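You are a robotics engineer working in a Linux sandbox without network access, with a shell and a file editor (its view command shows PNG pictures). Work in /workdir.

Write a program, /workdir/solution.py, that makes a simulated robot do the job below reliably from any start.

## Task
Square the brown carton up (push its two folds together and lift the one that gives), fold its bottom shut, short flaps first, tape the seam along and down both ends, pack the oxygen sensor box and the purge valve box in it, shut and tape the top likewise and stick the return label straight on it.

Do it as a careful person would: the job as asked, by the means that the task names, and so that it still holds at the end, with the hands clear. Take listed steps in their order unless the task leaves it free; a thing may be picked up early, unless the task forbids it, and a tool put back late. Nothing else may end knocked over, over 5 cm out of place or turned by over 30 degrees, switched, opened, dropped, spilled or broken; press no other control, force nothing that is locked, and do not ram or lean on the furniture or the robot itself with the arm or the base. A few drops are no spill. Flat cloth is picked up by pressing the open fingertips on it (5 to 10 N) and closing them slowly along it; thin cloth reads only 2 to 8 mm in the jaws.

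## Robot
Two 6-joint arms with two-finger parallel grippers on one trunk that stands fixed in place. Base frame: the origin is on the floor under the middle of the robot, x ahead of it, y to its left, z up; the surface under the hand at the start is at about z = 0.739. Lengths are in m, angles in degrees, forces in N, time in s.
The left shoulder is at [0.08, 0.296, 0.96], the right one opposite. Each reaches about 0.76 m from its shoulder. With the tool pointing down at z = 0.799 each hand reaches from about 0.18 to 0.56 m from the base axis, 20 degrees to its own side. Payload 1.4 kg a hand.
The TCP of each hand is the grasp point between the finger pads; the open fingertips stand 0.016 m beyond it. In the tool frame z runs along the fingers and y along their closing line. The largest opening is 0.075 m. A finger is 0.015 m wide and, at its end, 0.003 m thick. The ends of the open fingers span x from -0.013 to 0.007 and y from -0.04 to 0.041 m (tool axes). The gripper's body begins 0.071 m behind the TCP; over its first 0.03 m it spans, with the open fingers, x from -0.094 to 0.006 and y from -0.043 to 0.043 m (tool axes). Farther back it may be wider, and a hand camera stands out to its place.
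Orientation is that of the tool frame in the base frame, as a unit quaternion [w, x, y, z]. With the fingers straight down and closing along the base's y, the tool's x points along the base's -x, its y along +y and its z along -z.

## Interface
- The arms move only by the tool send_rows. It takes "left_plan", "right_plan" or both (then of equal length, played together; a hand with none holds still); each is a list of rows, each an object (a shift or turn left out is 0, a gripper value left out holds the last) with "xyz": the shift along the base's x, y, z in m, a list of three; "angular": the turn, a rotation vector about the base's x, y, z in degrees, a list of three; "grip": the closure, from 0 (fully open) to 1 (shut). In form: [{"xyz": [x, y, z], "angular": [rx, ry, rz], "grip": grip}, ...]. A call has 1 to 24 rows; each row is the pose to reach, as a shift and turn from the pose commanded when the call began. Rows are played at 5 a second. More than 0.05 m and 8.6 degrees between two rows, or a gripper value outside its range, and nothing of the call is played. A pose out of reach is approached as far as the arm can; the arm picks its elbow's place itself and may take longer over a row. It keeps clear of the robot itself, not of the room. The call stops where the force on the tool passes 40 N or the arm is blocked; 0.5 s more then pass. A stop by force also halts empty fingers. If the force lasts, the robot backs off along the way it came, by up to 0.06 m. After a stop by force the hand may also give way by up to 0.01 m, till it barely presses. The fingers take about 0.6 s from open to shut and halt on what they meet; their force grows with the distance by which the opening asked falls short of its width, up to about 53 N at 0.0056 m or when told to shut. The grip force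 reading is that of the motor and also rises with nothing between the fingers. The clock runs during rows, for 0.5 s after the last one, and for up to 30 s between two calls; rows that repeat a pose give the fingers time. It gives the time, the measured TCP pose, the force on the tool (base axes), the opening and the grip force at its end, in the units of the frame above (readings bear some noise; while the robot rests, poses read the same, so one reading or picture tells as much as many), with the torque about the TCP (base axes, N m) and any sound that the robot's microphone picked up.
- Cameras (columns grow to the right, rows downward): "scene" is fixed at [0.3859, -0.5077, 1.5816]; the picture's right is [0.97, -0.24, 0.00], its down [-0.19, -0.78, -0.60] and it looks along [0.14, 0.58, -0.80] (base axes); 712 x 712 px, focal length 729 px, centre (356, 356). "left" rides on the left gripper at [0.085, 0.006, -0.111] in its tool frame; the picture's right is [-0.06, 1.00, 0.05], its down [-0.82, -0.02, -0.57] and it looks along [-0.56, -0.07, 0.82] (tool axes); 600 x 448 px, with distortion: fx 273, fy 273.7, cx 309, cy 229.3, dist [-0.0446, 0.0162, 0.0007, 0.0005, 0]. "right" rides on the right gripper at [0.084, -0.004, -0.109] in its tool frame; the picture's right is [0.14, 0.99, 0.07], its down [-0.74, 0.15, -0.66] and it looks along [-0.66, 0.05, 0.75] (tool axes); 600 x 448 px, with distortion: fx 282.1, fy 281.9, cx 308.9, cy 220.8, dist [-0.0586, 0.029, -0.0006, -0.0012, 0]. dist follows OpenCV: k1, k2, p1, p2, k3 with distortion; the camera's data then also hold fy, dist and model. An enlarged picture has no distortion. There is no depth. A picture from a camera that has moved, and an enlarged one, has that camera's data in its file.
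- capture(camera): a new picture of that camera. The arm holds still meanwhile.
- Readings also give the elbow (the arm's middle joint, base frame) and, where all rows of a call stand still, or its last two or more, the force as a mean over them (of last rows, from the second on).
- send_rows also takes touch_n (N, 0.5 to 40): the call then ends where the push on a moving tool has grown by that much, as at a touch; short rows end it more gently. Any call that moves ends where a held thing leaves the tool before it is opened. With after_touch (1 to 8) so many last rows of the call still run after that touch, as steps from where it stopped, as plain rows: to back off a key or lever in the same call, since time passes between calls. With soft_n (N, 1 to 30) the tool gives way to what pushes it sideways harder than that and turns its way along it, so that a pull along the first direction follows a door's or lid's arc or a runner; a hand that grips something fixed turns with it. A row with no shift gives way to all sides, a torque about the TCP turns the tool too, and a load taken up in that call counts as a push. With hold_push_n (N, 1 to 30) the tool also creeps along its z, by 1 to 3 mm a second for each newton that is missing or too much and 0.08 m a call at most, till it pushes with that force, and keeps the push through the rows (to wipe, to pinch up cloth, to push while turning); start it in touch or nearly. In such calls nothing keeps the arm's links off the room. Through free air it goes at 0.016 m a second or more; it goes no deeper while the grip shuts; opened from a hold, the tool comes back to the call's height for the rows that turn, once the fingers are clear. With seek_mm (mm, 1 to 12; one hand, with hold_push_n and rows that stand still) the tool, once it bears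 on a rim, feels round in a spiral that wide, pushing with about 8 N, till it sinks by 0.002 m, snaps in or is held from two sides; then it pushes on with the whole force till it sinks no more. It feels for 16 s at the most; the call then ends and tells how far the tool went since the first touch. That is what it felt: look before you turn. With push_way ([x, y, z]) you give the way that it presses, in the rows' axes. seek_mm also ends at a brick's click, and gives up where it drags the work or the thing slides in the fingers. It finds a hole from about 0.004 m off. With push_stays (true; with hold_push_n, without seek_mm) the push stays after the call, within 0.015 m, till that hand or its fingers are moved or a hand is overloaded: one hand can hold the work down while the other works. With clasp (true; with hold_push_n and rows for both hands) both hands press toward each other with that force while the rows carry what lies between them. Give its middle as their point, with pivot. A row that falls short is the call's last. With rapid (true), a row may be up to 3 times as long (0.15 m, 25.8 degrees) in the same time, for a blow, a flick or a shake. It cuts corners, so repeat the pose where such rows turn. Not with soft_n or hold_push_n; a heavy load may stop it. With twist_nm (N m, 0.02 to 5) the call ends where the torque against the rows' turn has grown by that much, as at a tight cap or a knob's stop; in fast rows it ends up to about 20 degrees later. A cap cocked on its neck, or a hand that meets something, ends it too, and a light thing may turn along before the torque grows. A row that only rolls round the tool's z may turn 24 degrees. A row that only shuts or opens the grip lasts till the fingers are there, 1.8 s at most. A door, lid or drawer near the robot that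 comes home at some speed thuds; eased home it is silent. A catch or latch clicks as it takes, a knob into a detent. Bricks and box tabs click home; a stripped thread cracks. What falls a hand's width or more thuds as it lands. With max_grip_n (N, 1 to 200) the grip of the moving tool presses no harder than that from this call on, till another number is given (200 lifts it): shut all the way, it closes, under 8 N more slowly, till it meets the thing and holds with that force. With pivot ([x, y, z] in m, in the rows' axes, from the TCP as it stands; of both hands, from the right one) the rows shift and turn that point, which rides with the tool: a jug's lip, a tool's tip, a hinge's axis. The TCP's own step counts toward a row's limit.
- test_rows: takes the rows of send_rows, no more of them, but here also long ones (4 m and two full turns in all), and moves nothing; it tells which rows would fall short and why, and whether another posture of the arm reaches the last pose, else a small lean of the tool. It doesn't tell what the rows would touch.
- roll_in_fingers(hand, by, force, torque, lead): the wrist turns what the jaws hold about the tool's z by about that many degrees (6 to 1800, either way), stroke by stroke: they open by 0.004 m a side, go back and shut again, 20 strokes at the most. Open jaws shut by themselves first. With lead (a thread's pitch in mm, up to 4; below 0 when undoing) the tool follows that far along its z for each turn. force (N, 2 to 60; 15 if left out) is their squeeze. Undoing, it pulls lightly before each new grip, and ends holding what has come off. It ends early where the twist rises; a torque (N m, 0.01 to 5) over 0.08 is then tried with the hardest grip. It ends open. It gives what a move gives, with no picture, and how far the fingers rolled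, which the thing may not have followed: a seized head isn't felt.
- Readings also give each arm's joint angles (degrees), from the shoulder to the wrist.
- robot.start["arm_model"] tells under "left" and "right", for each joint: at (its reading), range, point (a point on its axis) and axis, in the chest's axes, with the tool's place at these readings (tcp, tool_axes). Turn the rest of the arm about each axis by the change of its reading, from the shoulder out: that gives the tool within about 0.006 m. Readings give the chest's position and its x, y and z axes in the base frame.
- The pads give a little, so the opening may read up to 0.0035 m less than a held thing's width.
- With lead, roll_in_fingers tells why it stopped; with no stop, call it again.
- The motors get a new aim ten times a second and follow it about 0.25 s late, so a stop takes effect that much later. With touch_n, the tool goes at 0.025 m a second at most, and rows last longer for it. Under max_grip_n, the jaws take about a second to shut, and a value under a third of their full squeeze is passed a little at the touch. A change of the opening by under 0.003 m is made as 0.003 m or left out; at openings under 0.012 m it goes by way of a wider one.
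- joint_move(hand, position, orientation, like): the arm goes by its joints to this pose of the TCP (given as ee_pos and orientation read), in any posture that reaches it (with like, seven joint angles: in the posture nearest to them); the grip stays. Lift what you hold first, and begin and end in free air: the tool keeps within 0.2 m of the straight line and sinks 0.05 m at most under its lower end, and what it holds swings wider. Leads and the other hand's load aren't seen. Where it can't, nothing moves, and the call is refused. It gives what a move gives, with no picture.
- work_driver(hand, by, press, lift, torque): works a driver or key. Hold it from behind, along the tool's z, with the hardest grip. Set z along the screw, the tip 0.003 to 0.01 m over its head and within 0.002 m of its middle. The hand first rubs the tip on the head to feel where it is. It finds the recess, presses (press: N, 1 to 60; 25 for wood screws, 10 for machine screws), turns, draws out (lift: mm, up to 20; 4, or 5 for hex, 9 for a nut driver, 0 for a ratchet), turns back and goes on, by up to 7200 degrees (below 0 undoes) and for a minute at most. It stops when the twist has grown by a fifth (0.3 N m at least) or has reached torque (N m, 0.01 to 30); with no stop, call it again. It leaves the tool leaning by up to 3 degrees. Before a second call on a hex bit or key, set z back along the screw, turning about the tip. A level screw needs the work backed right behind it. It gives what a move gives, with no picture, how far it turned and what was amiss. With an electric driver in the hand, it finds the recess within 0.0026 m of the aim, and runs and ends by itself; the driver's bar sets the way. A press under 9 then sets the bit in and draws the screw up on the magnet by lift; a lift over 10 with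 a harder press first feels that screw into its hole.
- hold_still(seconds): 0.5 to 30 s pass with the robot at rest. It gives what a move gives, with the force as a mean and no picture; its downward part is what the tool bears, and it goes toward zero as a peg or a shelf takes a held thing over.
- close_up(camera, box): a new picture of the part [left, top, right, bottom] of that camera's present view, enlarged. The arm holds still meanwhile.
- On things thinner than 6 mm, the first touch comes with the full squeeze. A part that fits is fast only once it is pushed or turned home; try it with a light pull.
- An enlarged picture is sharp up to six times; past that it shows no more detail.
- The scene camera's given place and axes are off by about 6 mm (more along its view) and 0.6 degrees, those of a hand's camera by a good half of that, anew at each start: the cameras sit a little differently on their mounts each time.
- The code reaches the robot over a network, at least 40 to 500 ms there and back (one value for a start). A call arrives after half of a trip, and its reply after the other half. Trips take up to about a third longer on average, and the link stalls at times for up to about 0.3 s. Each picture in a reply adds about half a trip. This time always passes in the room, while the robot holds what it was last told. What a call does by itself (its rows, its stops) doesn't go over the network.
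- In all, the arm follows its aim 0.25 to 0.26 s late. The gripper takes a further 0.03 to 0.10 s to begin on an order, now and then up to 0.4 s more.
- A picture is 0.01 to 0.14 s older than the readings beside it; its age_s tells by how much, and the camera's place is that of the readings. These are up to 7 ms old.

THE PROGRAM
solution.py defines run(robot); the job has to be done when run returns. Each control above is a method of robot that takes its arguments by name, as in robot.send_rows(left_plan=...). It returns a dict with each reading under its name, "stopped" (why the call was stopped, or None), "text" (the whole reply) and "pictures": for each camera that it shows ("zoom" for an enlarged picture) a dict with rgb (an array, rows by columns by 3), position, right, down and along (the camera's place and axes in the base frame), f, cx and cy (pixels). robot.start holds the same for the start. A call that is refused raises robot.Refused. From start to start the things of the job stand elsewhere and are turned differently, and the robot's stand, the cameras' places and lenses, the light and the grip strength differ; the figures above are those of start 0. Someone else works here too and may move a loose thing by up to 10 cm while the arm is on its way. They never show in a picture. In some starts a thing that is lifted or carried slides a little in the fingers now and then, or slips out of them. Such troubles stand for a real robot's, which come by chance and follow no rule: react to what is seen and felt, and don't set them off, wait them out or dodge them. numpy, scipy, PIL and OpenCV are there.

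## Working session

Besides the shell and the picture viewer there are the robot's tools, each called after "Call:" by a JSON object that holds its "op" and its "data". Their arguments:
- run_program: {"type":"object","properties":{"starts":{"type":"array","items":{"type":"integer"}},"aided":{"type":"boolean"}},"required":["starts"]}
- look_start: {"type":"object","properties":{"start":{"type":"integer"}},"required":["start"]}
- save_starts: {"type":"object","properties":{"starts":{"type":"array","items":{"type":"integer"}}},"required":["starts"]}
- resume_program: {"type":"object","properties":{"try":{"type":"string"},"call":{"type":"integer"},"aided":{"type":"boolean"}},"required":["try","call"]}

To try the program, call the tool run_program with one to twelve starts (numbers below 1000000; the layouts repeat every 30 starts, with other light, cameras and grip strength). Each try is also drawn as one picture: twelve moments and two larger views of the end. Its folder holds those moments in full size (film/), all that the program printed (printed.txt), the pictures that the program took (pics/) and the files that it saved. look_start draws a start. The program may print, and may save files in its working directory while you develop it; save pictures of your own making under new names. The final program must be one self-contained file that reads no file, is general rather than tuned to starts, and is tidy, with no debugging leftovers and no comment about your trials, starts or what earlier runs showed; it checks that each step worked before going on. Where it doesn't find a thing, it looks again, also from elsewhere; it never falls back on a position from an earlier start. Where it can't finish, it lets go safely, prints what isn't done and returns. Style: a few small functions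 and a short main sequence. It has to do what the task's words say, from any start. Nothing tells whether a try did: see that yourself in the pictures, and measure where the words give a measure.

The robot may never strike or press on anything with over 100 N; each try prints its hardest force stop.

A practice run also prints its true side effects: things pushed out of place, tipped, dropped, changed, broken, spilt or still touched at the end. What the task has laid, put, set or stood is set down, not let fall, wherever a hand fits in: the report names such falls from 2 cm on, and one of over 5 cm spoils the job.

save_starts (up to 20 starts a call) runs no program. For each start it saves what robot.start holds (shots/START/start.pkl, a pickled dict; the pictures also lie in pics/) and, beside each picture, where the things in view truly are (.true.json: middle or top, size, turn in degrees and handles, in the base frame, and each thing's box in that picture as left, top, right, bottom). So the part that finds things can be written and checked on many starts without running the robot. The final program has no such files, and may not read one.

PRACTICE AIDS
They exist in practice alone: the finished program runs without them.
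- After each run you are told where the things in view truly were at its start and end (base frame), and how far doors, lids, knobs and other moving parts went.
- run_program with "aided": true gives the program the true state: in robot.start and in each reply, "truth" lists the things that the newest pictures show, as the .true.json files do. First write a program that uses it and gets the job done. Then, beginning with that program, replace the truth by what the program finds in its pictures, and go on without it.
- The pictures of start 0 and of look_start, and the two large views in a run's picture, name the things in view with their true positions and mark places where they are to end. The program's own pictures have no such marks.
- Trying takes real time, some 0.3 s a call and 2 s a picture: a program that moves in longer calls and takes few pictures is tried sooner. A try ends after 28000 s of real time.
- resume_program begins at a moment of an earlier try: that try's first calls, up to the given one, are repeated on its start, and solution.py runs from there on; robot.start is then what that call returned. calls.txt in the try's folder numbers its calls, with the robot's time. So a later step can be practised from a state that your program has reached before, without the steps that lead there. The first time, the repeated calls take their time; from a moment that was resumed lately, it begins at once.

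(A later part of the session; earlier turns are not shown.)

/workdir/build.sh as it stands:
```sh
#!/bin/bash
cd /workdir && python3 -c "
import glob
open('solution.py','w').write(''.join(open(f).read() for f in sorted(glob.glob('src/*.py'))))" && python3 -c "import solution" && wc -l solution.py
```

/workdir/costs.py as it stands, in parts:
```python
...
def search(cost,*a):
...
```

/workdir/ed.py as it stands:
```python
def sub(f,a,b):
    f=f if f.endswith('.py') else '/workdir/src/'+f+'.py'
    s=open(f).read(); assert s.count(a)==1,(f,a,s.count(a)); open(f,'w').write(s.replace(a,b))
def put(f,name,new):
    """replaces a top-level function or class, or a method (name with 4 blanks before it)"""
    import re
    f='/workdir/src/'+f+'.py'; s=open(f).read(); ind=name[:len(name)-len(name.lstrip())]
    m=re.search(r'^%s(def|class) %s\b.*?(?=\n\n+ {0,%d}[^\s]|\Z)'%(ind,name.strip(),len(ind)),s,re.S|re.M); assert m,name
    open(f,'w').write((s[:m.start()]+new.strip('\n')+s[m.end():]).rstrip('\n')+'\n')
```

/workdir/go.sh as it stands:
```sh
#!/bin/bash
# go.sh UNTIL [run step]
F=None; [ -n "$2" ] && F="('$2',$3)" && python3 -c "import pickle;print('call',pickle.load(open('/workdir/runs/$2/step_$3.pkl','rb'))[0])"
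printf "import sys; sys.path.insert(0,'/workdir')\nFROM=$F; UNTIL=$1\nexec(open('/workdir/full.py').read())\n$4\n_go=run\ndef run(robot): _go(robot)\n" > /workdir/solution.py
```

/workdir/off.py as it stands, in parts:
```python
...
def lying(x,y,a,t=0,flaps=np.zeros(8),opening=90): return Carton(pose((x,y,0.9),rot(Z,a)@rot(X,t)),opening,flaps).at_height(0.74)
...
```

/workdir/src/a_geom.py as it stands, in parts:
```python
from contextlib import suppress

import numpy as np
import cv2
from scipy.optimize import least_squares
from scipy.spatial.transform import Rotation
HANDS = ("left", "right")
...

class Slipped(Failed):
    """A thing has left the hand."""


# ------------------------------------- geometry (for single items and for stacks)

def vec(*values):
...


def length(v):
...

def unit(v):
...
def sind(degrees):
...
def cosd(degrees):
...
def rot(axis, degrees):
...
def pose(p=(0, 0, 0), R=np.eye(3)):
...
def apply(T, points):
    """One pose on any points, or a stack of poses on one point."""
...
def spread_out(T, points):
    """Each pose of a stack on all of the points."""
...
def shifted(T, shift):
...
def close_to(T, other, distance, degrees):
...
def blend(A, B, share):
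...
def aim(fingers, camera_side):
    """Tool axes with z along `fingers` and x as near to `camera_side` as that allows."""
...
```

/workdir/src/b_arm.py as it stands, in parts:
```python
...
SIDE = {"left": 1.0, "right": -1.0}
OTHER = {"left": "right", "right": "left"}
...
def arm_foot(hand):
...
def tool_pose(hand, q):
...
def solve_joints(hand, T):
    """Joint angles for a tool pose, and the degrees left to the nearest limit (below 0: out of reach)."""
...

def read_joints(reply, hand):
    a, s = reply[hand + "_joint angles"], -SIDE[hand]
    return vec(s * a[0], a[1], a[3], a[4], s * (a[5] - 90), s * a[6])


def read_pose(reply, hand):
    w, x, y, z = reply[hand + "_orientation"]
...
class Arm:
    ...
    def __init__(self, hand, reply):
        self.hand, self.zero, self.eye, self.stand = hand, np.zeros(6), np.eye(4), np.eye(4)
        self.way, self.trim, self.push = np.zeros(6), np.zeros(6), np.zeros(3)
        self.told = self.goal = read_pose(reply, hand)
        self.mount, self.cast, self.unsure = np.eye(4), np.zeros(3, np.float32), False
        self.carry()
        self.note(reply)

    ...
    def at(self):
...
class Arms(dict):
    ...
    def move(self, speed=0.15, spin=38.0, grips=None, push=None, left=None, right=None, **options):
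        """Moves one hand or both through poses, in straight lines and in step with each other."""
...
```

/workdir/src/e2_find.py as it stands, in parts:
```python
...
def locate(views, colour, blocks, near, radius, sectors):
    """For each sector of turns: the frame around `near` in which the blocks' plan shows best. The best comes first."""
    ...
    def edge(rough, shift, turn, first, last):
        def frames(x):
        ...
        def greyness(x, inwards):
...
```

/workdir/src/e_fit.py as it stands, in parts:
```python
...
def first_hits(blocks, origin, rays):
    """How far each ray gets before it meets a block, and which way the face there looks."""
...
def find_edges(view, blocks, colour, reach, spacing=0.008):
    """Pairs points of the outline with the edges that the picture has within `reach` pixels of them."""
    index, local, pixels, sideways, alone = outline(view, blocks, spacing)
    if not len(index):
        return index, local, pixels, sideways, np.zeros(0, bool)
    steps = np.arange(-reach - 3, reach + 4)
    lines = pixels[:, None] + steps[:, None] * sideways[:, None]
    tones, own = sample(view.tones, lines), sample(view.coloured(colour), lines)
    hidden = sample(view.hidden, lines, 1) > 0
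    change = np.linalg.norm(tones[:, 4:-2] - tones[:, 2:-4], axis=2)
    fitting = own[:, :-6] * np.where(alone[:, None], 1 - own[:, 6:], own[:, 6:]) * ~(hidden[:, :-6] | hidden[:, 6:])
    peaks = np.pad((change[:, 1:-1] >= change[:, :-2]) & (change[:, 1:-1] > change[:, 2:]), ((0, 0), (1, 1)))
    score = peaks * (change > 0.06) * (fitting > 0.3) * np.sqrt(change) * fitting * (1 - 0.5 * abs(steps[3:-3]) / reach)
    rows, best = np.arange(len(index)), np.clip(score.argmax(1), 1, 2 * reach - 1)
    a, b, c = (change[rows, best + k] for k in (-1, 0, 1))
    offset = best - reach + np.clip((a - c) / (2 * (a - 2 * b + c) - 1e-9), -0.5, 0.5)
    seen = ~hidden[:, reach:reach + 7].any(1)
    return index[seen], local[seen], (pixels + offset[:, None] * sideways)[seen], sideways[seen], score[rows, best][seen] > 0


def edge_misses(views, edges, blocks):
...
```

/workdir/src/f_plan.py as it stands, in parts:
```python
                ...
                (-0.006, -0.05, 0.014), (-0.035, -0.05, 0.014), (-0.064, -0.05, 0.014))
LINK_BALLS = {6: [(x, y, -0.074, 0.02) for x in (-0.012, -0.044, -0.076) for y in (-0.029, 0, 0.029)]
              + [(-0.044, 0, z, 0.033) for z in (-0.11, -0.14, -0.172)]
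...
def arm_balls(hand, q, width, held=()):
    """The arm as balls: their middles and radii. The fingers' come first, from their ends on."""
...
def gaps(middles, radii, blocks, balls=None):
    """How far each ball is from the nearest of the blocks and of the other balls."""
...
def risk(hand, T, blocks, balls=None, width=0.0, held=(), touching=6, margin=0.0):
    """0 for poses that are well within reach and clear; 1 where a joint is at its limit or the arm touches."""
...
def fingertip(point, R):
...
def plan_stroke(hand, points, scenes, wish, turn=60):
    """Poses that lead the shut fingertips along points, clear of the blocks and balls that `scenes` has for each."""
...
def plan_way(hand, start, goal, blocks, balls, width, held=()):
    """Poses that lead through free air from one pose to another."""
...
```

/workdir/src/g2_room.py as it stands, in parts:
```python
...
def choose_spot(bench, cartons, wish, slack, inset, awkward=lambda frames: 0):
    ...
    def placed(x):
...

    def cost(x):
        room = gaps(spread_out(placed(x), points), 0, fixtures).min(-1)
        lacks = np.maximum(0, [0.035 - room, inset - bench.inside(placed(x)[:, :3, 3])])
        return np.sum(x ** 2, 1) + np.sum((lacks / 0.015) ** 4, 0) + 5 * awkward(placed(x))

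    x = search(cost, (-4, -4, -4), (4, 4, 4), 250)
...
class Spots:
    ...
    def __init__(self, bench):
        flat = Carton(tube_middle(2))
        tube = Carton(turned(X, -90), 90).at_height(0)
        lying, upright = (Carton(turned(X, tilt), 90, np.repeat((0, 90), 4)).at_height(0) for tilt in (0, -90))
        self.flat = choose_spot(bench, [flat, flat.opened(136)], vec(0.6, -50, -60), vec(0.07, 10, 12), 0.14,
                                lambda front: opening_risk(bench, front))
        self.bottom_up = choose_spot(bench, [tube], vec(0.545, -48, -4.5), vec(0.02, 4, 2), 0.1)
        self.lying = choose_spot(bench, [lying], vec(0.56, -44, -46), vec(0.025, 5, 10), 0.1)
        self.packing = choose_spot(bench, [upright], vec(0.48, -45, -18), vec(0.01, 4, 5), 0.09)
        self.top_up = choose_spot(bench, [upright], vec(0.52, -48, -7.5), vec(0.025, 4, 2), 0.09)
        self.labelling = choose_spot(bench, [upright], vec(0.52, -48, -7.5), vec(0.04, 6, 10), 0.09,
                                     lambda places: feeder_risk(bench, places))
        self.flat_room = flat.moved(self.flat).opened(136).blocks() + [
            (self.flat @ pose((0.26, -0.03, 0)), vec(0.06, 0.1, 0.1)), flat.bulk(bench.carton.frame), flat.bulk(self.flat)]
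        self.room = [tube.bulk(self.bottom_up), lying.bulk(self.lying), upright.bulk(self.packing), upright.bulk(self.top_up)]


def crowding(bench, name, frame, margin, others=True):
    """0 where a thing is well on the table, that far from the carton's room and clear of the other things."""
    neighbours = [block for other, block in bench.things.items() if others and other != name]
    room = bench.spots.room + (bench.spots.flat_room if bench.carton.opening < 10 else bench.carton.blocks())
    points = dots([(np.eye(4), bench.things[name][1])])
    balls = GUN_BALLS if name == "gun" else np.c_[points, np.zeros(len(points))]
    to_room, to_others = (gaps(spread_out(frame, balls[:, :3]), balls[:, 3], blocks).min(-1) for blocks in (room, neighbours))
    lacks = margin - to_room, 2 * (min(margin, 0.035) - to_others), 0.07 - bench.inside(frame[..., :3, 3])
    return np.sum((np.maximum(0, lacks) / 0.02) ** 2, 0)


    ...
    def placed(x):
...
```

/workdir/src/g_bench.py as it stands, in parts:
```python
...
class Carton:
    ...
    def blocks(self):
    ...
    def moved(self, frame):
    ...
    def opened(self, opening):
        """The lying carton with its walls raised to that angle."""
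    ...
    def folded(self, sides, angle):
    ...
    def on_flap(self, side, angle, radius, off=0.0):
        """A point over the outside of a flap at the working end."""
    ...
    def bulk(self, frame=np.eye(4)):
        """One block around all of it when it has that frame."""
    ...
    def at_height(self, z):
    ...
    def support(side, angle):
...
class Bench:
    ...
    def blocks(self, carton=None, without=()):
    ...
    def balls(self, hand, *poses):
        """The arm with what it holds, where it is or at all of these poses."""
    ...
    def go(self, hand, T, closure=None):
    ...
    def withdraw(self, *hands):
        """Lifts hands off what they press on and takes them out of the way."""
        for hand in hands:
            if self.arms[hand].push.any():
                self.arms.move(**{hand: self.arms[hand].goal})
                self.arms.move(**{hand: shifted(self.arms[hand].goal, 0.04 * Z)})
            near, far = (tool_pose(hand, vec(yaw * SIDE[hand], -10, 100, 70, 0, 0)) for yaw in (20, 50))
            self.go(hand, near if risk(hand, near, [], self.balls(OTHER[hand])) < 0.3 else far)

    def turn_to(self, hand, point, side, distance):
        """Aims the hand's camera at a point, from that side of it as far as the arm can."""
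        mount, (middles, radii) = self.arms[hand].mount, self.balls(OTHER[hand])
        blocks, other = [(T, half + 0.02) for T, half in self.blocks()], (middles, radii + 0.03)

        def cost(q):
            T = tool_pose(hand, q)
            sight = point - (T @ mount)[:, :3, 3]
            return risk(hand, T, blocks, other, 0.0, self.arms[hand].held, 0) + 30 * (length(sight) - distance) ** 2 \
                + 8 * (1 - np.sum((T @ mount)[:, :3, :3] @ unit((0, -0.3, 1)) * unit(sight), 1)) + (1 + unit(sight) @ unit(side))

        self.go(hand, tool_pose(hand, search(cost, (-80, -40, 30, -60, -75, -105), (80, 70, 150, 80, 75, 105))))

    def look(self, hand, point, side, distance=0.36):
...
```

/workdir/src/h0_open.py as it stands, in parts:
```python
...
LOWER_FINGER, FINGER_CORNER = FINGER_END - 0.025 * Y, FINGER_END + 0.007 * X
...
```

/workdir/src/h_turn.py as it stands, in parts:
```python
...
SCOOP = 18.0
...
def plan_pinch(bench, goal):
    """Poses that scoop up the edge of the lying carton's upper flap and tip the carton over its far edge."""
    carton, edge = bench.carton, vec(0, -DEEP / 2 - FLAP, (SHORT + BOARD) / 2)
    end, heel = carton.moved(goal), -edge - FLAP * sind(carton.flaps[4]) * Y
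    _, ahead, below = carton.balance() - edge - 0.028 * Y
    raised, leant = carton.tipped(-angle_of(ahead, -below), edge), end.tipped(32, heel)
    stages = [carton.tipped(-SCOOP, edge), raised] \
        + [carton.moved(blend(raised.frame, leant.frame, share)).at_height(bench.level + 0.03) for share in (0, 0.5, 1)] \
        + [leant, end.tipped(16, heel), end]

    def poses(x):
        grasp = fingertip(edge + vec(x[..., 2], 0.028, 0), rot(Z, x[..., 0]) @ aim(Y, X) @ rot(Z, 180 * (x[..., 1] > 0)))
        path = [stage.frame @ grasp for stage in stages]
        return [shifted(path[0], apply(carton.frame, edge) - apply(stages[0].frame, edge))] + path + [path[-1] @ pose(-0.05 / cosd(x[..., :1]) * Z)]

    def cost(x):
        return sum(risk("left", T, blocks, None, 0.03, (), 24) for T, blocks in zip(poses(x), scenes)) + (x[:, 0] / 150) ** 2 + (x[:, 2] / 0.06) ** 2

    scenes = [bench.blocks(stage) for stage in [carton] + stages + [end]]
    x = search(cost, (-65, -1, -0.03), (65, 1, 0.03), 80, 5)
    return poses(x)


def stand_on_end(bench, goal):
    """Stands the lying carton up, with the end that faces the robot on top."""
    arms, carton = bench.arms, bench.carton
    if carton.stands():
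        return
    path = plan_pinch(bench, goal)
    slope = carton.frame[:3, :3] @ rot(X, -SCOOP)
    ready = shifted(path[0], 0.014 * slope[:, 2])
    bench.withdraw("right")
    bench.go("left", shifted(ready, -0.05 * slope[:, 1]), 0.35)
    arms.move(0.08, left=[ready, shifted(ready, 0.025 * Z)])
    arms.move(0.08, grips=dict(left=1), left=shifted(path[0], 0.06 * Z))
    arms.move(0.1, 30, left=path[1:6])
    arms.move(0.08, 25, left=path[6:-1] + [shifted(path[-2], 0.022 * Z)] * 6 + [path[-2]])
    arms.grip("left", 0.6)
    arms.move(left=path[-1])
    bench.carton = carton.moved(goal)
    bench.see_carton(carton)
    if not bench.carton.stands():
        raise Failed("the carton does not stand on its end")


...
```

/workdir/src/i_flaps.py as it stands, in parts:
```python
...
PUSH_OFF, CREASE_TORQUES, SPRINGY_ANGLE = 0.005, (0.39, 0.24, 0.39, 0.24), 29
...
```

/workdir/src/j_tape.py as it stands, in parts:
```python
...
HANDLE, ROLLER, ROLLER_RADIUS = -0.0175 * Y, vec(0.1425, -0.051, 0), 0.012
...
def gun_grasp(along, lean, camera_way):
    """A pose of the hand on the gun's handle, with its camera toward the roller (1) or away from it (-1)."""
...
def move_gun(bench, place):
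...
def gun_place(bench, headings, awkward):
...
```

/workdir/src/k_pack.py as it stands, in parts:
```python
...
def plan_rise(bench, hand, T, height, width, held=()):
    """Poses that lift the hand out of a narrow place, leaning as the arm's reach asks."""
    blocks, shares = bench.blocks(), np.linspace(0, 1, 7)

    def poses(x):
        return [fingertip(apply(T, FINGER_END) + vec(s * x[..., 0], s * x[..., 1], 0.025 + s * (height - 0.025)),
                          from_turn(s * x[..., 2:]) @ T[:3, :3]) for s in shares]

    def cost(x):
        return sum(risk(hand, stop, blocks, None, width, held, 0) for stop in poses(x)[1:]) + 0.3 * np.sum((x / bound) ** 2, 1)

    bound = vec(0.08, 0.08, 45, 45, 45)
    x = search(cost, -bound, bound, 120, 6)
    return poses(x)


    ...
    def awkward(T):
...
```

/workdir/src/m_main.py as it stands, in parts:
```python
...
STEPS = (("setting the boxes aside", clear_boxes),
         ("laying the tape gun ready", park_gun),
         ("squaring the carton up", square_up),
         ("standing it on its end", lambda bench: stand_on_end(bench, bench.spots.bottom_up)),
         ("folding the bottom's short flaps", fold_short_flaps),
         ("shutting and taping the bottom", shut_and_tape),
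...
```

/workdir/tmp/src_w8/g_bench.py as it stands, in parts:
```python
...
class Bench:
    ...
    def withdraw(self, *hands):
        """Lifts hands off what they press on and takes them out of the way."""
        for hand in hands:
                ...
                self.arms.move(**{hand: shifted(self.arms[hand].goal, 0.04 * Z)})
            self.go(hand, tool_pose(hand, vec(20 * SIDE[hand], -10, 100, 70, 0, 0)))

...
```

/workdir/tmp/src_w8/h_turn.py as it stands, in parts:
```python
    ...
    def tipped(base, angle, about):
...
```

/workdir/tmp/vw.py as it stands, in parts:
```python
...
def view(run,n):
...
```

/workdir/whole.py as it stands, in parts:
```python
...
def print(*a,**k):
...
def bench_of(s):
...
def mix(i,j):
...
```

```bash
cd /workdir && cp -r src /workdir/cache/src_137b && awk 'length>120 {print FILENAME":"FNR":"$0}' src/*.py | sed 's/^src\///; s/\.py//'; grep -n "read_joints\|Slipped\|\.trim" harness.py exp.py dev.py full.py off.py costs.py | cut -c1-120
```

```text
a_geom:138:        scatter = dice.normal(size=(count, len(low))) * (high - low) * 0.14 * 0.65 ** k * dice.uniform(0.3, 1, (count, 1))
b_arm:159:        q, before = (solve_joints(self.hand, within_reach(self.hand, inv(self.stand) @ place))[0] for place in (T, self.goal))
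b_arm:165:        motors = q - self.zero - joint_give(load, self.way) + joint_lag(load, self.way) - burden / JOINT_STIFFNESS + self.trim
c2_shapes:17:    """The carton's frame, from the outside of its front wall: x along that wall, y away from the working end, z inwards."""
c2_shapes:51:    grids = [vec(*np.meshgrid(*(np.linspace(-h, h, int(h / 0.02) + 1 + (h > 0.005)) for h in half))) for _, half in blocks]
c_camera:74:        agree = cv2.findEssentialMat(a[:, :2] / a[:, 2:], b[:, :2] / b[:, 2:], np.eye(3), cv2.USAC_MAGSAC, 0.999, 0.004)[1]
e2_find:69:    """Sets each camera's colour cast so that the flat carton shows in the same brown in both, and notes the table's hue."""
e2_find:92:        return frames(search(lambda x: sum(greyness(x, -d) - greyness(x, d) for d in (0.008, 0.016)), (-shift, -turn), (shift, turn)))
e_fit:69:    across *= (np.sign(np.sum(across * out, 1)) * np.linalg.norm(sight, axis=1) / np.linalg.norm(across, axis=1))[:, None]
e_fit:70:    (inner, inner_face), (outer, outer_face) = (first_hits(blocks, view.origin, sight + s * across) for s in (-0.003, 0.01))
e_fit:103:    return index[seen], local[seen], (pixels + offset[:, None] * sideways)[seen], sideways[seen], score[rows, best][seen] > 0
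f_plan:5:FINGER_BALLS = ((0, 0.011, 0.003), (0.001, -0.001, 0.005), (-0.013, -0.001, 0.005), (0, -0.015, 0.006), (-0.013, -0.015, 0.006),
f_plan:14:TRUNK = [(pose(0.88 * Z), vec(0.15, 0.42, 0.04)), (pose(0.87 * Z), vec(0.163, 0.42, 0.02)), (pose(0.45 * Z), vec(0.08, 0.08, 0.45))]
f_plan:49:    return np.maximum(0, 1.3 - spare / 10) ** 2 + lack.max(-1) ** 2 + 0.02 * (np.sum(lack ** 2, -1) + (q[..., 5] / 100) ** 2)
f_plan:91:        return tool_pose(hand, a + shares * (b - a) + np.sin(np.pi * even) * bow[..., :6] + np.sin(2 * np.pi * even) * bow[..., 6:])
g2_room:26:    foot = locate(views, "pale", [(pose(0.03 * X), vec(0.03, 0.215, 0))], bench.edges[0] @ pose((0.42, -0.22, 0)), 0.23, (0,))[0]
g2_room:45:        return pose(arm_foot("left") * (1, 1, 0) + vec(distance * cosd(bearing), distance * sind(bearing), bench.level), rot(Z, bearing + turn))
g2_room:72:            (self.flat @ pose((0.26, -0.03, 0)), vec(0.06, 0.1, 0.1)), flat.bulk(bench.carton.frame), flat.bulk(self.flat)]
g2_room:73:        self.room = [tube.bulk(self.bottom_up), lying.bulk(self.lying), upright.bulk(self.packing), upright.bulk(self.top_up)]
g2_room:82:    to_room, to_others = (gaps(spread_out(frame, balls[:, :3]), balls[:, 3], blocks).min(-1) for blocks in (room, neighbours))
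g2_room:94:    x = search(lambda x: crowding(bench, name, placed(x), margin) + awkward(placed(x)) + length(x[:, :2] - frame[:2, 3]), low, high)
g_bench:95:        return np.sum(1 / (1 + (edge_misses(views, edges, blocks) / 2) ** 2)) - 0.35 * sum(len(edge[0]) for edge in edges) \
g_bench:101:        carton = carton.folded([side], max([carton.flaps[side], *range(0 if side % 2 else -32, 125, 4)], key=lambda angle: support(side, angle)))
g_bench:125:        return [table] + [block for name, block in self.things.items() if name not in gone] + (carton or self.carton).blocks()
g_bench:165:                + 8 * (1 - np.sum((T @ mount)[:, :3, :3] @ unit((0, -0.3, 1)) * unit(sight), 1)) + (1 + unit(sight) @ unit(side))
g_bench:202:            expected = close_to(likeliest.frame, self.carton.frame, 0.06, 25) and abs(likeliest.flaps - self.carton.flaps).max() < 15
h0_open:33:    return front @ pose((0.03, across, height), rot(X, lean) @ rot(Y, -26) @ rot(Z, 6) @ aim(-Z, -X)) @ pose(-FINGER_CORNER)
h0_open:55:    """Presses the left fingertip on the strip by which the lower flap juts out; gives the table's height as it feels."""
h_turn:65:        + [carton.moved(blend(raised.frame, leant.frame, share)).at_height(bench.level + 0.03) for share in (0, 0.5, 1)] \
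h_turn:69:        grasp = fingertip(edge + vec(x[..., 2], 0.028, 0), rot(Z, x[..., 0]) @ aim(Y, X) @ rot(Z, 180 * (x[..., 1] > 0)))
h_turn:71:        return [shifted(path[0], apply(carton.frame, edge) - apply(stages[0].frame, edge))] + path + [path[-1] @ pose(-0.05 / cosd(x[..., :1]) * Z)]
h_turn:74:        return sum(risk("left", T, blocks, None, 0.03, (), 24) for T, blocks in zip(poses(x), scenes)) + (x[:, 0] / 150) ** 2 + (x[:, 2] / 0.06) ** 2
i_flaps:28:                 bench.blocks(carton.folded([side], angle)), beside, width, (), 24) for carton, angle, off, width in stages)
i_flaps:85:        self.path = plan_stroke(hand, [self.carton.on_flap(side, a, radius, PUSH_OFF) for a in self.angles], scenes, wish)
j_tape:20:    return [side_up @ gun_grasp(*way) for way in ((-0.032, 5.7, 1), (-0.048, 31, -1), (-0.055, -20, 1), (-0.068, 6, -1))]
j_tape:116:    move_gun(bench, gun_place(bench, (-180, 180), lambda T: sum(risk("right", T @ over @ grasp, blocks) for grasp in grasps)) @ over)
j_tape:178:        return face @ pose((along, 0, up) - stray, rot(X, 90) @ rot(Z, -raised)) @ pose(-ROLLER) @ bench.loads["right"][1]
k_pack:7:    middles = [(x, y * (half[1] - r), z * r) for x in np.linspace(r - half[0], half[0] - r, 5) for y in (-1, 1) for z in (-1, 1)]
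k_pack:44:        return sum(risk(hand, stop, blocks, None, width, held, 0) for stop in poses(x)[1:]) + 0.3 * np.sum((x / bound) ** 2, 1)
k_pack:78:        risks = [risk("left", T @ pose(0.03 * Z, rot(Z, turn)) @ grasp, blocks, None, 0.07, margin=0.01) for turn in (0, 180)]
l_label:33:            risk("left", frame @ label_grasp(*x.T), blocks, None, width, (), 12) for frame, width in zip(frames, widths))
l_label:67:    arms.move(0.05, grips=dict(left=1), left=[label @ pose(shift) @ grasp for shift in ((-0.01, 0, 0.02), (-0.03, 0, 0.1))])
```

```bash
cd /workdir && python3 whole.py 13 11 > tmp/before.txt & cd /workdir && sleep 8 && python3 - <<'EOF'
from ed import *
def brk(f,a,n,b=''):
    "break the line before the text a, with n blanks"
    sub(f,' '+a,b+'\n'+' '*n+a)
sub('a_geom','''        scatter = dice.normal(size=(count, len(low))) * (high - low) * 0.14 * 0.65 ** k * dice.uniform(0.3, 1, (count, 1))
''','''        width = (high - low) * 0.14 * 0.65 ** k
        scatter = width * dice.normal(size=(count, len(low))) * dice.uniform(0.3, 1, (count, 1))
''')
sub('a_geom','''class Slipped(Failed):
    """A thing has left the hand."""


''','''class Slipped(Failed):
    """The robot ended a move because a thing left the hand."""


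''')
sub('b_arm','''def read_joints(reply, hand):
    a, s = reply[hand + "_joint angles"], -SIDE[hand]
    return vec(s * a[0], a[1], a[3], a[4], s * (a[5] - 90), s * a[6])


''','')
sub('b_arm','self.way, self.trim, self.push = np.zeros(6), np.zeros(6), np.zeros(3)','self.way, self.push = np.zeros(6), np.zeros(3)')
sub('b_arm',' + self.trim','')
brk('b_arm','for place in (T, self.goal))',21)
sub('c2_shapes',"The carton's frame, from the outside of its front wall: x along that wall, y away from the working end, z inwards.","The carton's frame, from its front wall's outside: x along that wall, y away from the working end, z inwards.")
brk('c2_shapes','for _, half in blocks]',13)
sub('c_camera','''        agree = cv2.findEssentialMat(a[:, :2] / a[:, 2:], b[:, :2] / b[:, 2:], np.eye(3), cv2.USAC_MAGSAC, 0.999, 0.004)[1]
''','''        flat = [rays[:, :2] / rays[:, 2:] for rays in (a, b)]
        agree = cv2.findEssentialMat(*flat, np.eye(3), cv2.USAC_MAGSAC, 0.999, 0.004)[1]
''')
sub('e2_find',"Sets each camera's colour cast so that the flat carton shows in the same brown in both, and notes the table's hue.","Sets the cameras' colour casts so that both show the flat carton in the same brown; notes the table's hue.")
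sub('e2_find','''        return frames(search(lambda x: sum(greyness(x, -d) - greyness(x, d) for d in (0.008, 0.016)), (-shift, -turn), (shift, turn)))
''','''        def cost(x):
            return sum(greyness(x, -d) - greyness(x, d) for d in (0.008, 0.016))

        return frames(search(cost, (-shift, -turn), (shift, turn)))
''')
sub('e_fit','np.linalg.norm(sight, axis=1) / np.linalg.norm(across, axis=1)','length(sight) / length(across)')
sub('e_fit','''    (inner, inner_face), (outer, outer_face) = (first_hits(blocks, view.origin, sight + s * across) for s in (-0.003, 0.01))
''','''    inner_face = first_hits(blocks, view.origin, sight - 0.003 * across)[1]
    outer, outer_face = first_hits(blocks, view.origin, sight + 0.01 * across)
''')
sub('e_fit','''    seen = ~hidden[:, reach:reach + 7].any(1)
    return index[seen], local[seen], (pixels + offset[:, None] * sideways)[seen], sideways[seen], score[rows, best][seen] > 0
''','''    seen, at = ~hidden[:, reach:reach + 7].any(1), pixels + offset[:, None] * sideways
    return index[seen], local[seen], at[seen], sideways[seen], score[rows, best][seen] > 0
''')
s=open('/workdir/src/f_plan.py').read(); a,b=s.index('FINGER_BALLS = '),s.index('LINK_BALLS = ')
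sub('f_plan',s[a:b],'''FINGER_BALLS = ((0, 0.011, 0.003), (0.001, -0.001, 0.005), (-0.013, -0.001, 0.005),
                (0, -0.015, 0.006), (-0.013, -0.015, 0.006), (-0.026, -0.015, 0.006),
                (-0.002, -0.03, 0.009), (-0.021, -0.03, 0.009), (-0.04, -0.03, 0.009),
                (-0.006, -0.05, 0.014), (-0.035, -0.05, 0.014), (-0.064, -0.05, 0.014))
''')
brk('f_plan','(pose(0.45 * Z), vec(0.08, 0.08, 0.45))]',9)
sub('f_plan','''    return np.maximum(0, 1.3 - spare / 10) ** 2 + lack.max(-1) ** 2 + 0.02 * (np.sum(lack ** 2, -1) + (q[..., 5] / 100) ** 2)
''','''    strain = np.sum(lack ** 2, -1) + (q[..., 5] / 100) ** 2
    return np.maximum(0, 1.3 - spare / 10) ** 2 + lack.max(-1) ** 2 + 0.02 * strain
''')
sub('f_plan','''        return tool_pose(hand, a + shares * (b - a) + np.sin(np.pi * even) * bow[..., :6] + np.sin(2 * np.pi * even) * bow[..., 6:])
''','''        detour = np.sin(np.pi * even) * bow[..., :6] + np.sin(2 * np.pi * even) * bow[..., 6:]
        return tool_pose(hand, a + shares * (b - a) + detour)
''')
sub('g2_room','''    foot = locate(views, "pale", [(pose(0.03 * X), vec(0.03, 0.215, 0))], bench.edges[0] @ pose((0.42, -0.22, 0)), 0.23, (0,))[0]
''','''    back = bench.edges[0] @ pose((0.42, -0.22, 0))
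    foot = locate(views, "pale", [(pose(0.03 * X), vec(0.03, 0.215, 0))], back, 0.23, (0,))[0]
''')
sub('g2_room','''        return pose(arm_foot("left") * (1, 1, 0) + vec(distance * cosd(bearing), distance * sind(bearing), bench.level), rot(Z, bearing + turn))
''','''        offset = vec(distance * cosd(bearing), distance * sind(bearing), bench.level)
        return pose(arm_foot("left") * (1, 1, 0) + offset, rot(Z, bearing + turn))
''')
s=open('/workdir/src/g2_room.py').read(); a,b=s.index('        self.flat_room = '),s.index('\n\n\ndef crowding')
sub('g2_room',s[a:b],'''        self.flat_room = [*flat.moved(self.flat).opened(136).blocks(), flat.bulk(bench.carton.frame),
                          flat.bulk(self.flat), (self.flat @ pose((0.26, -0.03, 0)), vec(0.06, 0.1, 0.1))]
        self.room = [tube.bulk(self.bottom_up), lying.bulk(self.lying),
                     upright.bulk(self.packing), upright.bulk(self.top_up)]''')
sub('g2_room','''    to_room, to_others = (gaps(spread_out(frame, balls[:, :3]), balls[:, 3], blocks).min(-1) for blocks in (room, neighbours))
''','''    middles = spread_out(frame, balls[:, :3])
    to_room, to_others = (gaps(middles, balls[:, 3], blocks).min(-1) for blocks in (room, neighbours))
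''')
sub('g2_room','''    x = search(lambda x: crowding(bench, name, placed(x), margin) + awkward(placed(x)) + length(x[:, :2] - frame[:2, 3]), low, high)
    return placed(x)
''','''    def cost(x):
        return crowding(bench, name, placed(x), margin) + awkward(placed(x)) + length(x[:, :2] - frame[:2, 3])

    return placed(search(cost, low, high))
''')
sub('g_bench','''        return np.sum(1 / (1 + (edge_misses(views, edges, blocks) / 2) ** 2)) - 0.35 * sum(len(edge[0]) for edge in edges) \\
            - min(8, abs(angle - carton.flaps[side]))
''','''        hits = np.sum(1 / (1 + (edge_misses(views, edges, blocks) / 2) ** 2))
        return hits - 0.35 * sum(len(edge[0]) for edge in edges) - min(8, abs(angle - carton.flaps[side]))
''')
sub('g_bench','''        carton = carton.folded([side], max([carton.flaps[side], *range(0 if side % 2 else -32, 125, 4)], key=lambda angle: support(side, angle)))
''','''        angles = [carton.flaps[side], *range(0 if side % 2 else -32, 125, 4)]
        carton = carton.folded([side], max(angles, key=lambda angle: support(side, angle)))
''')
sub('g_bench','''        return [table] + [block for name, block in self.things.items() if name not in gone] + (carton or self.carton).blocks()
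''','''        things = [block for name, block in self.things.items() if name not in gone]
        return [table] + things + (carton or self.carton).blocks()
''')
sub('g_bench','''            return risk(hand, T, blocks, other, 0.0, self.arms[hand].held, 0) + 30 * (length(sight) - distance) ** 2 \\
                + 8 * (1 - np.sum((T @ mount)[:, :3, :3] @ unit((0, -0.3, 1)) * unit(sight), 1)) + (1 + unit(sight) @ unit(side))
''','''            askew = 1 - np.sum((T @ mount)[:, :3, :3] @ unit((0, -0.3, 1)) * unit(sight), 1)
            return risk(hand, T, blocks, other, 0.0, self.arms[hand].held, 0) + 30 * (length(sight) - distance) ** 2 \\
                + 8 * askew + (1 + unit(sight) @ unit(side))
''')
sub('g_bench','''            expected = close_to(likeliest.frame, self.carton.frame, 0.06, 25) and abs(likeliest.flaps - self.carton.flaps).max() < 15
''','''            same_flaps = abs(likeliest.flaps - self.carton.flaps).max() < 15
            expected = same_flaps and close_to(likeliest.frame, self.carton.frame, 0.06, 25)
''')
sub('h0_open','''    return front @ pose((0.03, across, height), rot(X, lean) @ rot(Y, -26) @ rot(Z, 6) @ aim(-Z, -X)) @ pose(-FINGER_CORNER)
''','''    axes = rot(X, lean) @ rot(Y, -26) @ rot(Z, 6) @ aim(-Z, -X)
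    return front @ pose((0.03, across, height), axes) @ pose(-FINGER_CORNER)
''')
sub('h0_open',"gives the table's height as it feels.","gives the table's felt height.")
s=open('/workdir/src/h_turn.py').read(); a,b=s.index('    stages = [carton.tipped(-SCOOP'),s.index('\n\n\ndef stand_on_end')
sub('h_turn',s[a:b],'''    carried = [carton.moved(blend(raised.frame, leant.frame, share)).at_height(bench.level + 0.03)
               for share in (0, 0.5, 1)]
    stages = [carton.tipped(-SCOOP, edge), raised, *carried, leant, end.tipped(16, heel), end]
    scenes = [bench.blocks(stage) for stage in [carton] + stages + [end]]

    def poses(x):
        axes = rot(Z, x[..., 0]) @ aim(Y, X) @ rot(Z, 180 * (x[..., 1] > 0))
        path = [stage.frame @ fingertip(edge + vec(x[..., 2], 0.028, 0), axes) for stage in stages]
        first = shifted(path[0], apply(carton.frame, edge) - apply(stages[0].frame, edge))
        return [first, *path, path[-1] @ pose(-0.05 / cosd(x[..., :1]) * Z)]

    def cost(x):
        return (x[:, 0] / 150) ** 2 + (x[:, 2] / 0.06) ** 2 + sum(
            risk("left", T, blocks, None, 0.03, (), 24) for T, blocks in zip(poses(x), scenes))

    return poses(search(cost, (-65, -1, -0.03), (65, 1, 0.03), 80, 5))''')
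brk('i_flaps','for carton, angle, off, width in stages)',12)
sub('i_flaps','''        self.path = plan_stroke(hand, [self.carton.on_flap(side, a, radius, PUSH_OFF) for a in self.angles], scenes, wish)
''','''        points = [self.carton.on_flap(side, angle, radius, PUSH_OFF) for angle in self.angles]
        self.path = plan_stroke(hand, points, scenes, wish)
''')
sub('j_tape','''    return [side_up @ gun_grasp(*way) for way in ((-0.032, 5.7, 1), (-0.048, 31, -1), (-0.055, -20, 1), (-0.068, 6, -1))]
''','''    ways = (-0.032, 5.7, 1), (-0.048, 31, -1), (-0.055, -20, 1), (-0.068, 6, -1)
    return [side_up @ gun_grasp(*way) for way in ways]
''')
sub('j_tape','''    move_gun(bench, gun_place(bench, (-180, 180), lambda T: sum(risk("right", T @ over @ grasp, blocks) for grasp in grasps)) @ over)
''','''    place = gun_place(bench, (-180, 180), lambda T: sum(risk("right", T @ over @ grasp, blocks) for grasp in grasps))
    move_gun(bench, place @ over)
''')
sub('j_tape','''        return face @ pose((along, 0, up) - stray, rot(X, 90) @ rot(Z, -raised)) @ pose(-ROLLER) @ bench.loads["right"][1]
''','''        roller = face @ pose((along, 0, up) - stray, rot(X, 90) @ rot(Z, -raised))
        return roller @ pose(-ROLLER) @ bench.loads["right"][1]
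''')
brk('k_pack','for x in np.linspace(r - half[0]',15)
sub('k_pack','''    blocks, shares = bench.blocks(), np.linspace(0, 1, 7)
''','''    blocks, shares, bound = bench.blocks(), np.linspace(0, 1, 7), vec(0.08, 0.08, 45, 45, 45)
''')
sub('k_pack','''        return sum(risk(hand, stop, blocks, None, width, held, 0) for stop in poses(x)[1:]) + 0.3 * np.sum((x / bound) ** 2, 1)

    bound = vec(0.08, 0.08, 45, 45, 45)
    x = search(cost, -bound, bound, 120, 6)
    return poses(x)
''','''        return 0.3 * np.sum((x / bound) ** 2, 1) + sum(
            risk(hand, stop, blocks, None, width, held, 0) for stop in poses(x)[1:])

    return poses(search(cost, -bound, bound, 120, 6))
''')
sub('k_pack','''        risks = [risk("left", T @ pose(0.03 * Z, rot(Z, turn)) @ grasp, blocks, None, 0.07, margin=0.01) for turn in (0, 180)]
''','''        grasps = [T @ pose(0.03 * Z, rot(Z, turn)) @ grasp for turn in (0, 180)]
        risks = risk("left", np.array(grasps), blocks, None, 0.07, margin=0.01)
''')
brk('l_label','for frame, width in zip(frames, widths))',12)
sub('l_label','''    arms.move(0.05, grips=dict(left=1), left=[label @ pose(shift) @ grasp for shift in ((-0.01, 0, 0.02), (-0.03, 0, 0.1))])
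''','''    lift = [label @ pose(shift) @ grasp for shift in ((-0.01, 0, 0.02), (-0.03, 0, 0.1))]
    arms.move(0.05, grips=dict(left=1), left=lift)
''')
sub('a_geom','''from contextlib import suppress

import numpy as np
import cv2
''','''"""Squares a flat carton up, shuts and tapes its bottom, packs two boxes, shuts and tapes its top and labels it.

Poses and frames are 4 x 4 matrices in the base frame. A block is a frame with half sizes, a ball a middle with a
radius. Lengths are in m, angles in degrees and forces in N. The main sequence is at the end of the file.
"""
from contextlib import suppress

import cv2
import numpy as np
''')
EOF
wait; awk 'length>120 {print FILENAME":"FNR":"$0}' src/*.py; cat tmp/before.txt; python3 whole.py 13 11; HI=1 python3 whole.py 4 3,19
```

```text
11 choose_spot 3.2; choose_spot 1.0; choose_spot 8.8; choose_spot 1.7 #0; free_place 3.1 #1 #2 #3 #4; plan_crease [ 0.47 -0.45 -0.04] 1.5 #5 #6 #7; plan_crease [-1.2  0.76 0.03] 1.6 #8 #9 #10 #11 #12 30s 481 calls
11 choose_spot 3.2; choose_spot 1.0; choose_spot 8.8; choose_spot 1.7 #0; free_place 3.1 #1 #2 #3 #4; plan_crease [ 0.47 -0.45 -0.04] 1.5 #5 #6 #7; plan_crease [-1.2  0.76 0.03] 1.6 #8 #9 #10 #11 #12 30s 481 calls
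3,19 #0 #1 #2 #3; ARMS withdraw:156/go -9 6s 79 calls
```

```bash
cd /workdir && cat > tmp/wd.py <<'EOF'
__name__='t'; exec(open('/workdir/whole.py').read())
B=bench_of(mix(3,19))
for n,st in STEPS[:3]: st(B)
A=B.arms
for h in HANDS: print(h,solve_joints(h,A[h].goal)[0].round(),A[h].goal[:3,3].round(2))
print(B.carton.frame[:3,3])
L=B.balls('left')
for yaw in (20,50):
    T=tool_pose('right',vec(-yaw,-10,100,70,0,0)); print(yaw,risk('right',T,[],L))
    P=[A['right'].goal]+plan_way('right',A['right'].goal,T,B.blocks(),L,0); out=[]
    for T in P:
        m,r=arm_balls('right',solve_joints('right',T)[0],0); d=length(m[:,None]-L[0])-r[:,None]-L[1]; out.append('%d(%d,%d)'%(1000*d.min(),*np.unravel_index(d.argmin(),d.shape)))
    print(*out)
EOF
python3 tmp/wd.py
```

```text
left [-80.  34.  64.  48. -35.  86.] [ 0.28 -0.19  1.05]
right [-68.  20. 124.  73. -65.  71.] [ 0.3  -0.45  0.97]Traceback (most recent call last):
  File "/workdir/tmp/wd.py", line 6, in <module>
    print(B.carton.frame[:3,3])
    ~~~~~^^^^^^^^^^^^^^^^^^^^^^
  File "<string>", line 30, in print
ValueError: The truth value of an array with more than one element is ambiguous. Use a.any() or a.all()
```

```bash
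cd /workdir && sed -i "s/^print(B.carton/print('c',B.carton/" tmp/wd.py && python3 tmp/wd.py
```

```text
left [-80.  34.  64.  48. -35.  86.] [ 0.28 -0.19  1.05]
right [-68.  20. 124.  73. -65.  71.] [ 0.3  -0.45  0.97]
c [ 0.422 -0.288  0.824]
20 1.2693060906359555Traceback (most recent call last):
  File "/workdir/tmp/wd.py", line 10, in <module>
    P=[A['right'].goal]+plan_way('right',A['right'].goal,T,B.blocks(),L,0); out=[]
                        ~~~~~~~~^^^^^^^^^^^^^^^^^^^^^^^^^^^^^^^^^^^^^^^^^^
  File "<string>", line 18, in plan_way
  File "<string>", line 4, in where
ValueError: call stack is not deep enough
```

```bash
cd /workdir && sed -i "s/+plan_way/+_plan_way/" tmp/wd.py && python3 tmp/wd.py | tail -4
```

```text
20 1.2693060906359555
61(48,41) 64(48,41) 70(48,41) 79(48,41) 94(48,41) 114(48,41) 129(49,32) 140(49,32) 149(49,32) 154(49,32) 153(49,32) 144(49,32) 127(49,32) 99(48,41) 41(48,41) -3(48,41) 7(48,41)
50 2.8134678496306296
61(48,41) 68(48,41) 76(48,41) 88(48,41) 105(48,41) 127(48,41) 139(49,32) 151(49,32) 160(49,32) 166(49,32) 166(49,32) 160(49,32) 146(49,32) 124(49,32) 70(48,41) 16(48,41) -4(48,41)
```

```bash
cd /workdir && python3 - <<'EOF'
from ed import *
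sub('g_bench','''            near, far = (tool_pose(hand, vec(yaw * SIDE[hand], -10, 100, 70, 0, 0)) for yaw in (20, 50))
            self.go(hand, near if risk(hand, near, [], self.balls(OTHER[hand])) < 0.3 else far)''','''            self.go(hand, tool_pose(hand, vec(20 * SIDE[hand], -10, 100, 70, 0, 0)))''')
sub('g_bench','''        self.go(hand, tool_pose(hand, search(cost, (-80, -40, 30, -60, -75, -105), (80, 70, 150, 80, 75, 105))))
''','''        low, high = (5 * SIDE[hand] - 75, -40, 30, -60, -75, -105), (5 * SIDE[hand] + 75, 70, 150, 80, 75, 105)
        self.go(hand, tool_pose(hand, search(cost, low, high)))
''')
EOF
HI=1 python3 whole.py 4 3,19 1,2 3 1; ./build.sh; ./go.sh 13
```

```text
3,19 #0 #1 #2 #3 5s 80 calls
1,2 #0 #1 #2 #3 4s 69 calls
3 #0 #1 #2 #3 3s 70 calls
1 #0 #1 #2 #3 5s 80 calls
2182 solution.py
```

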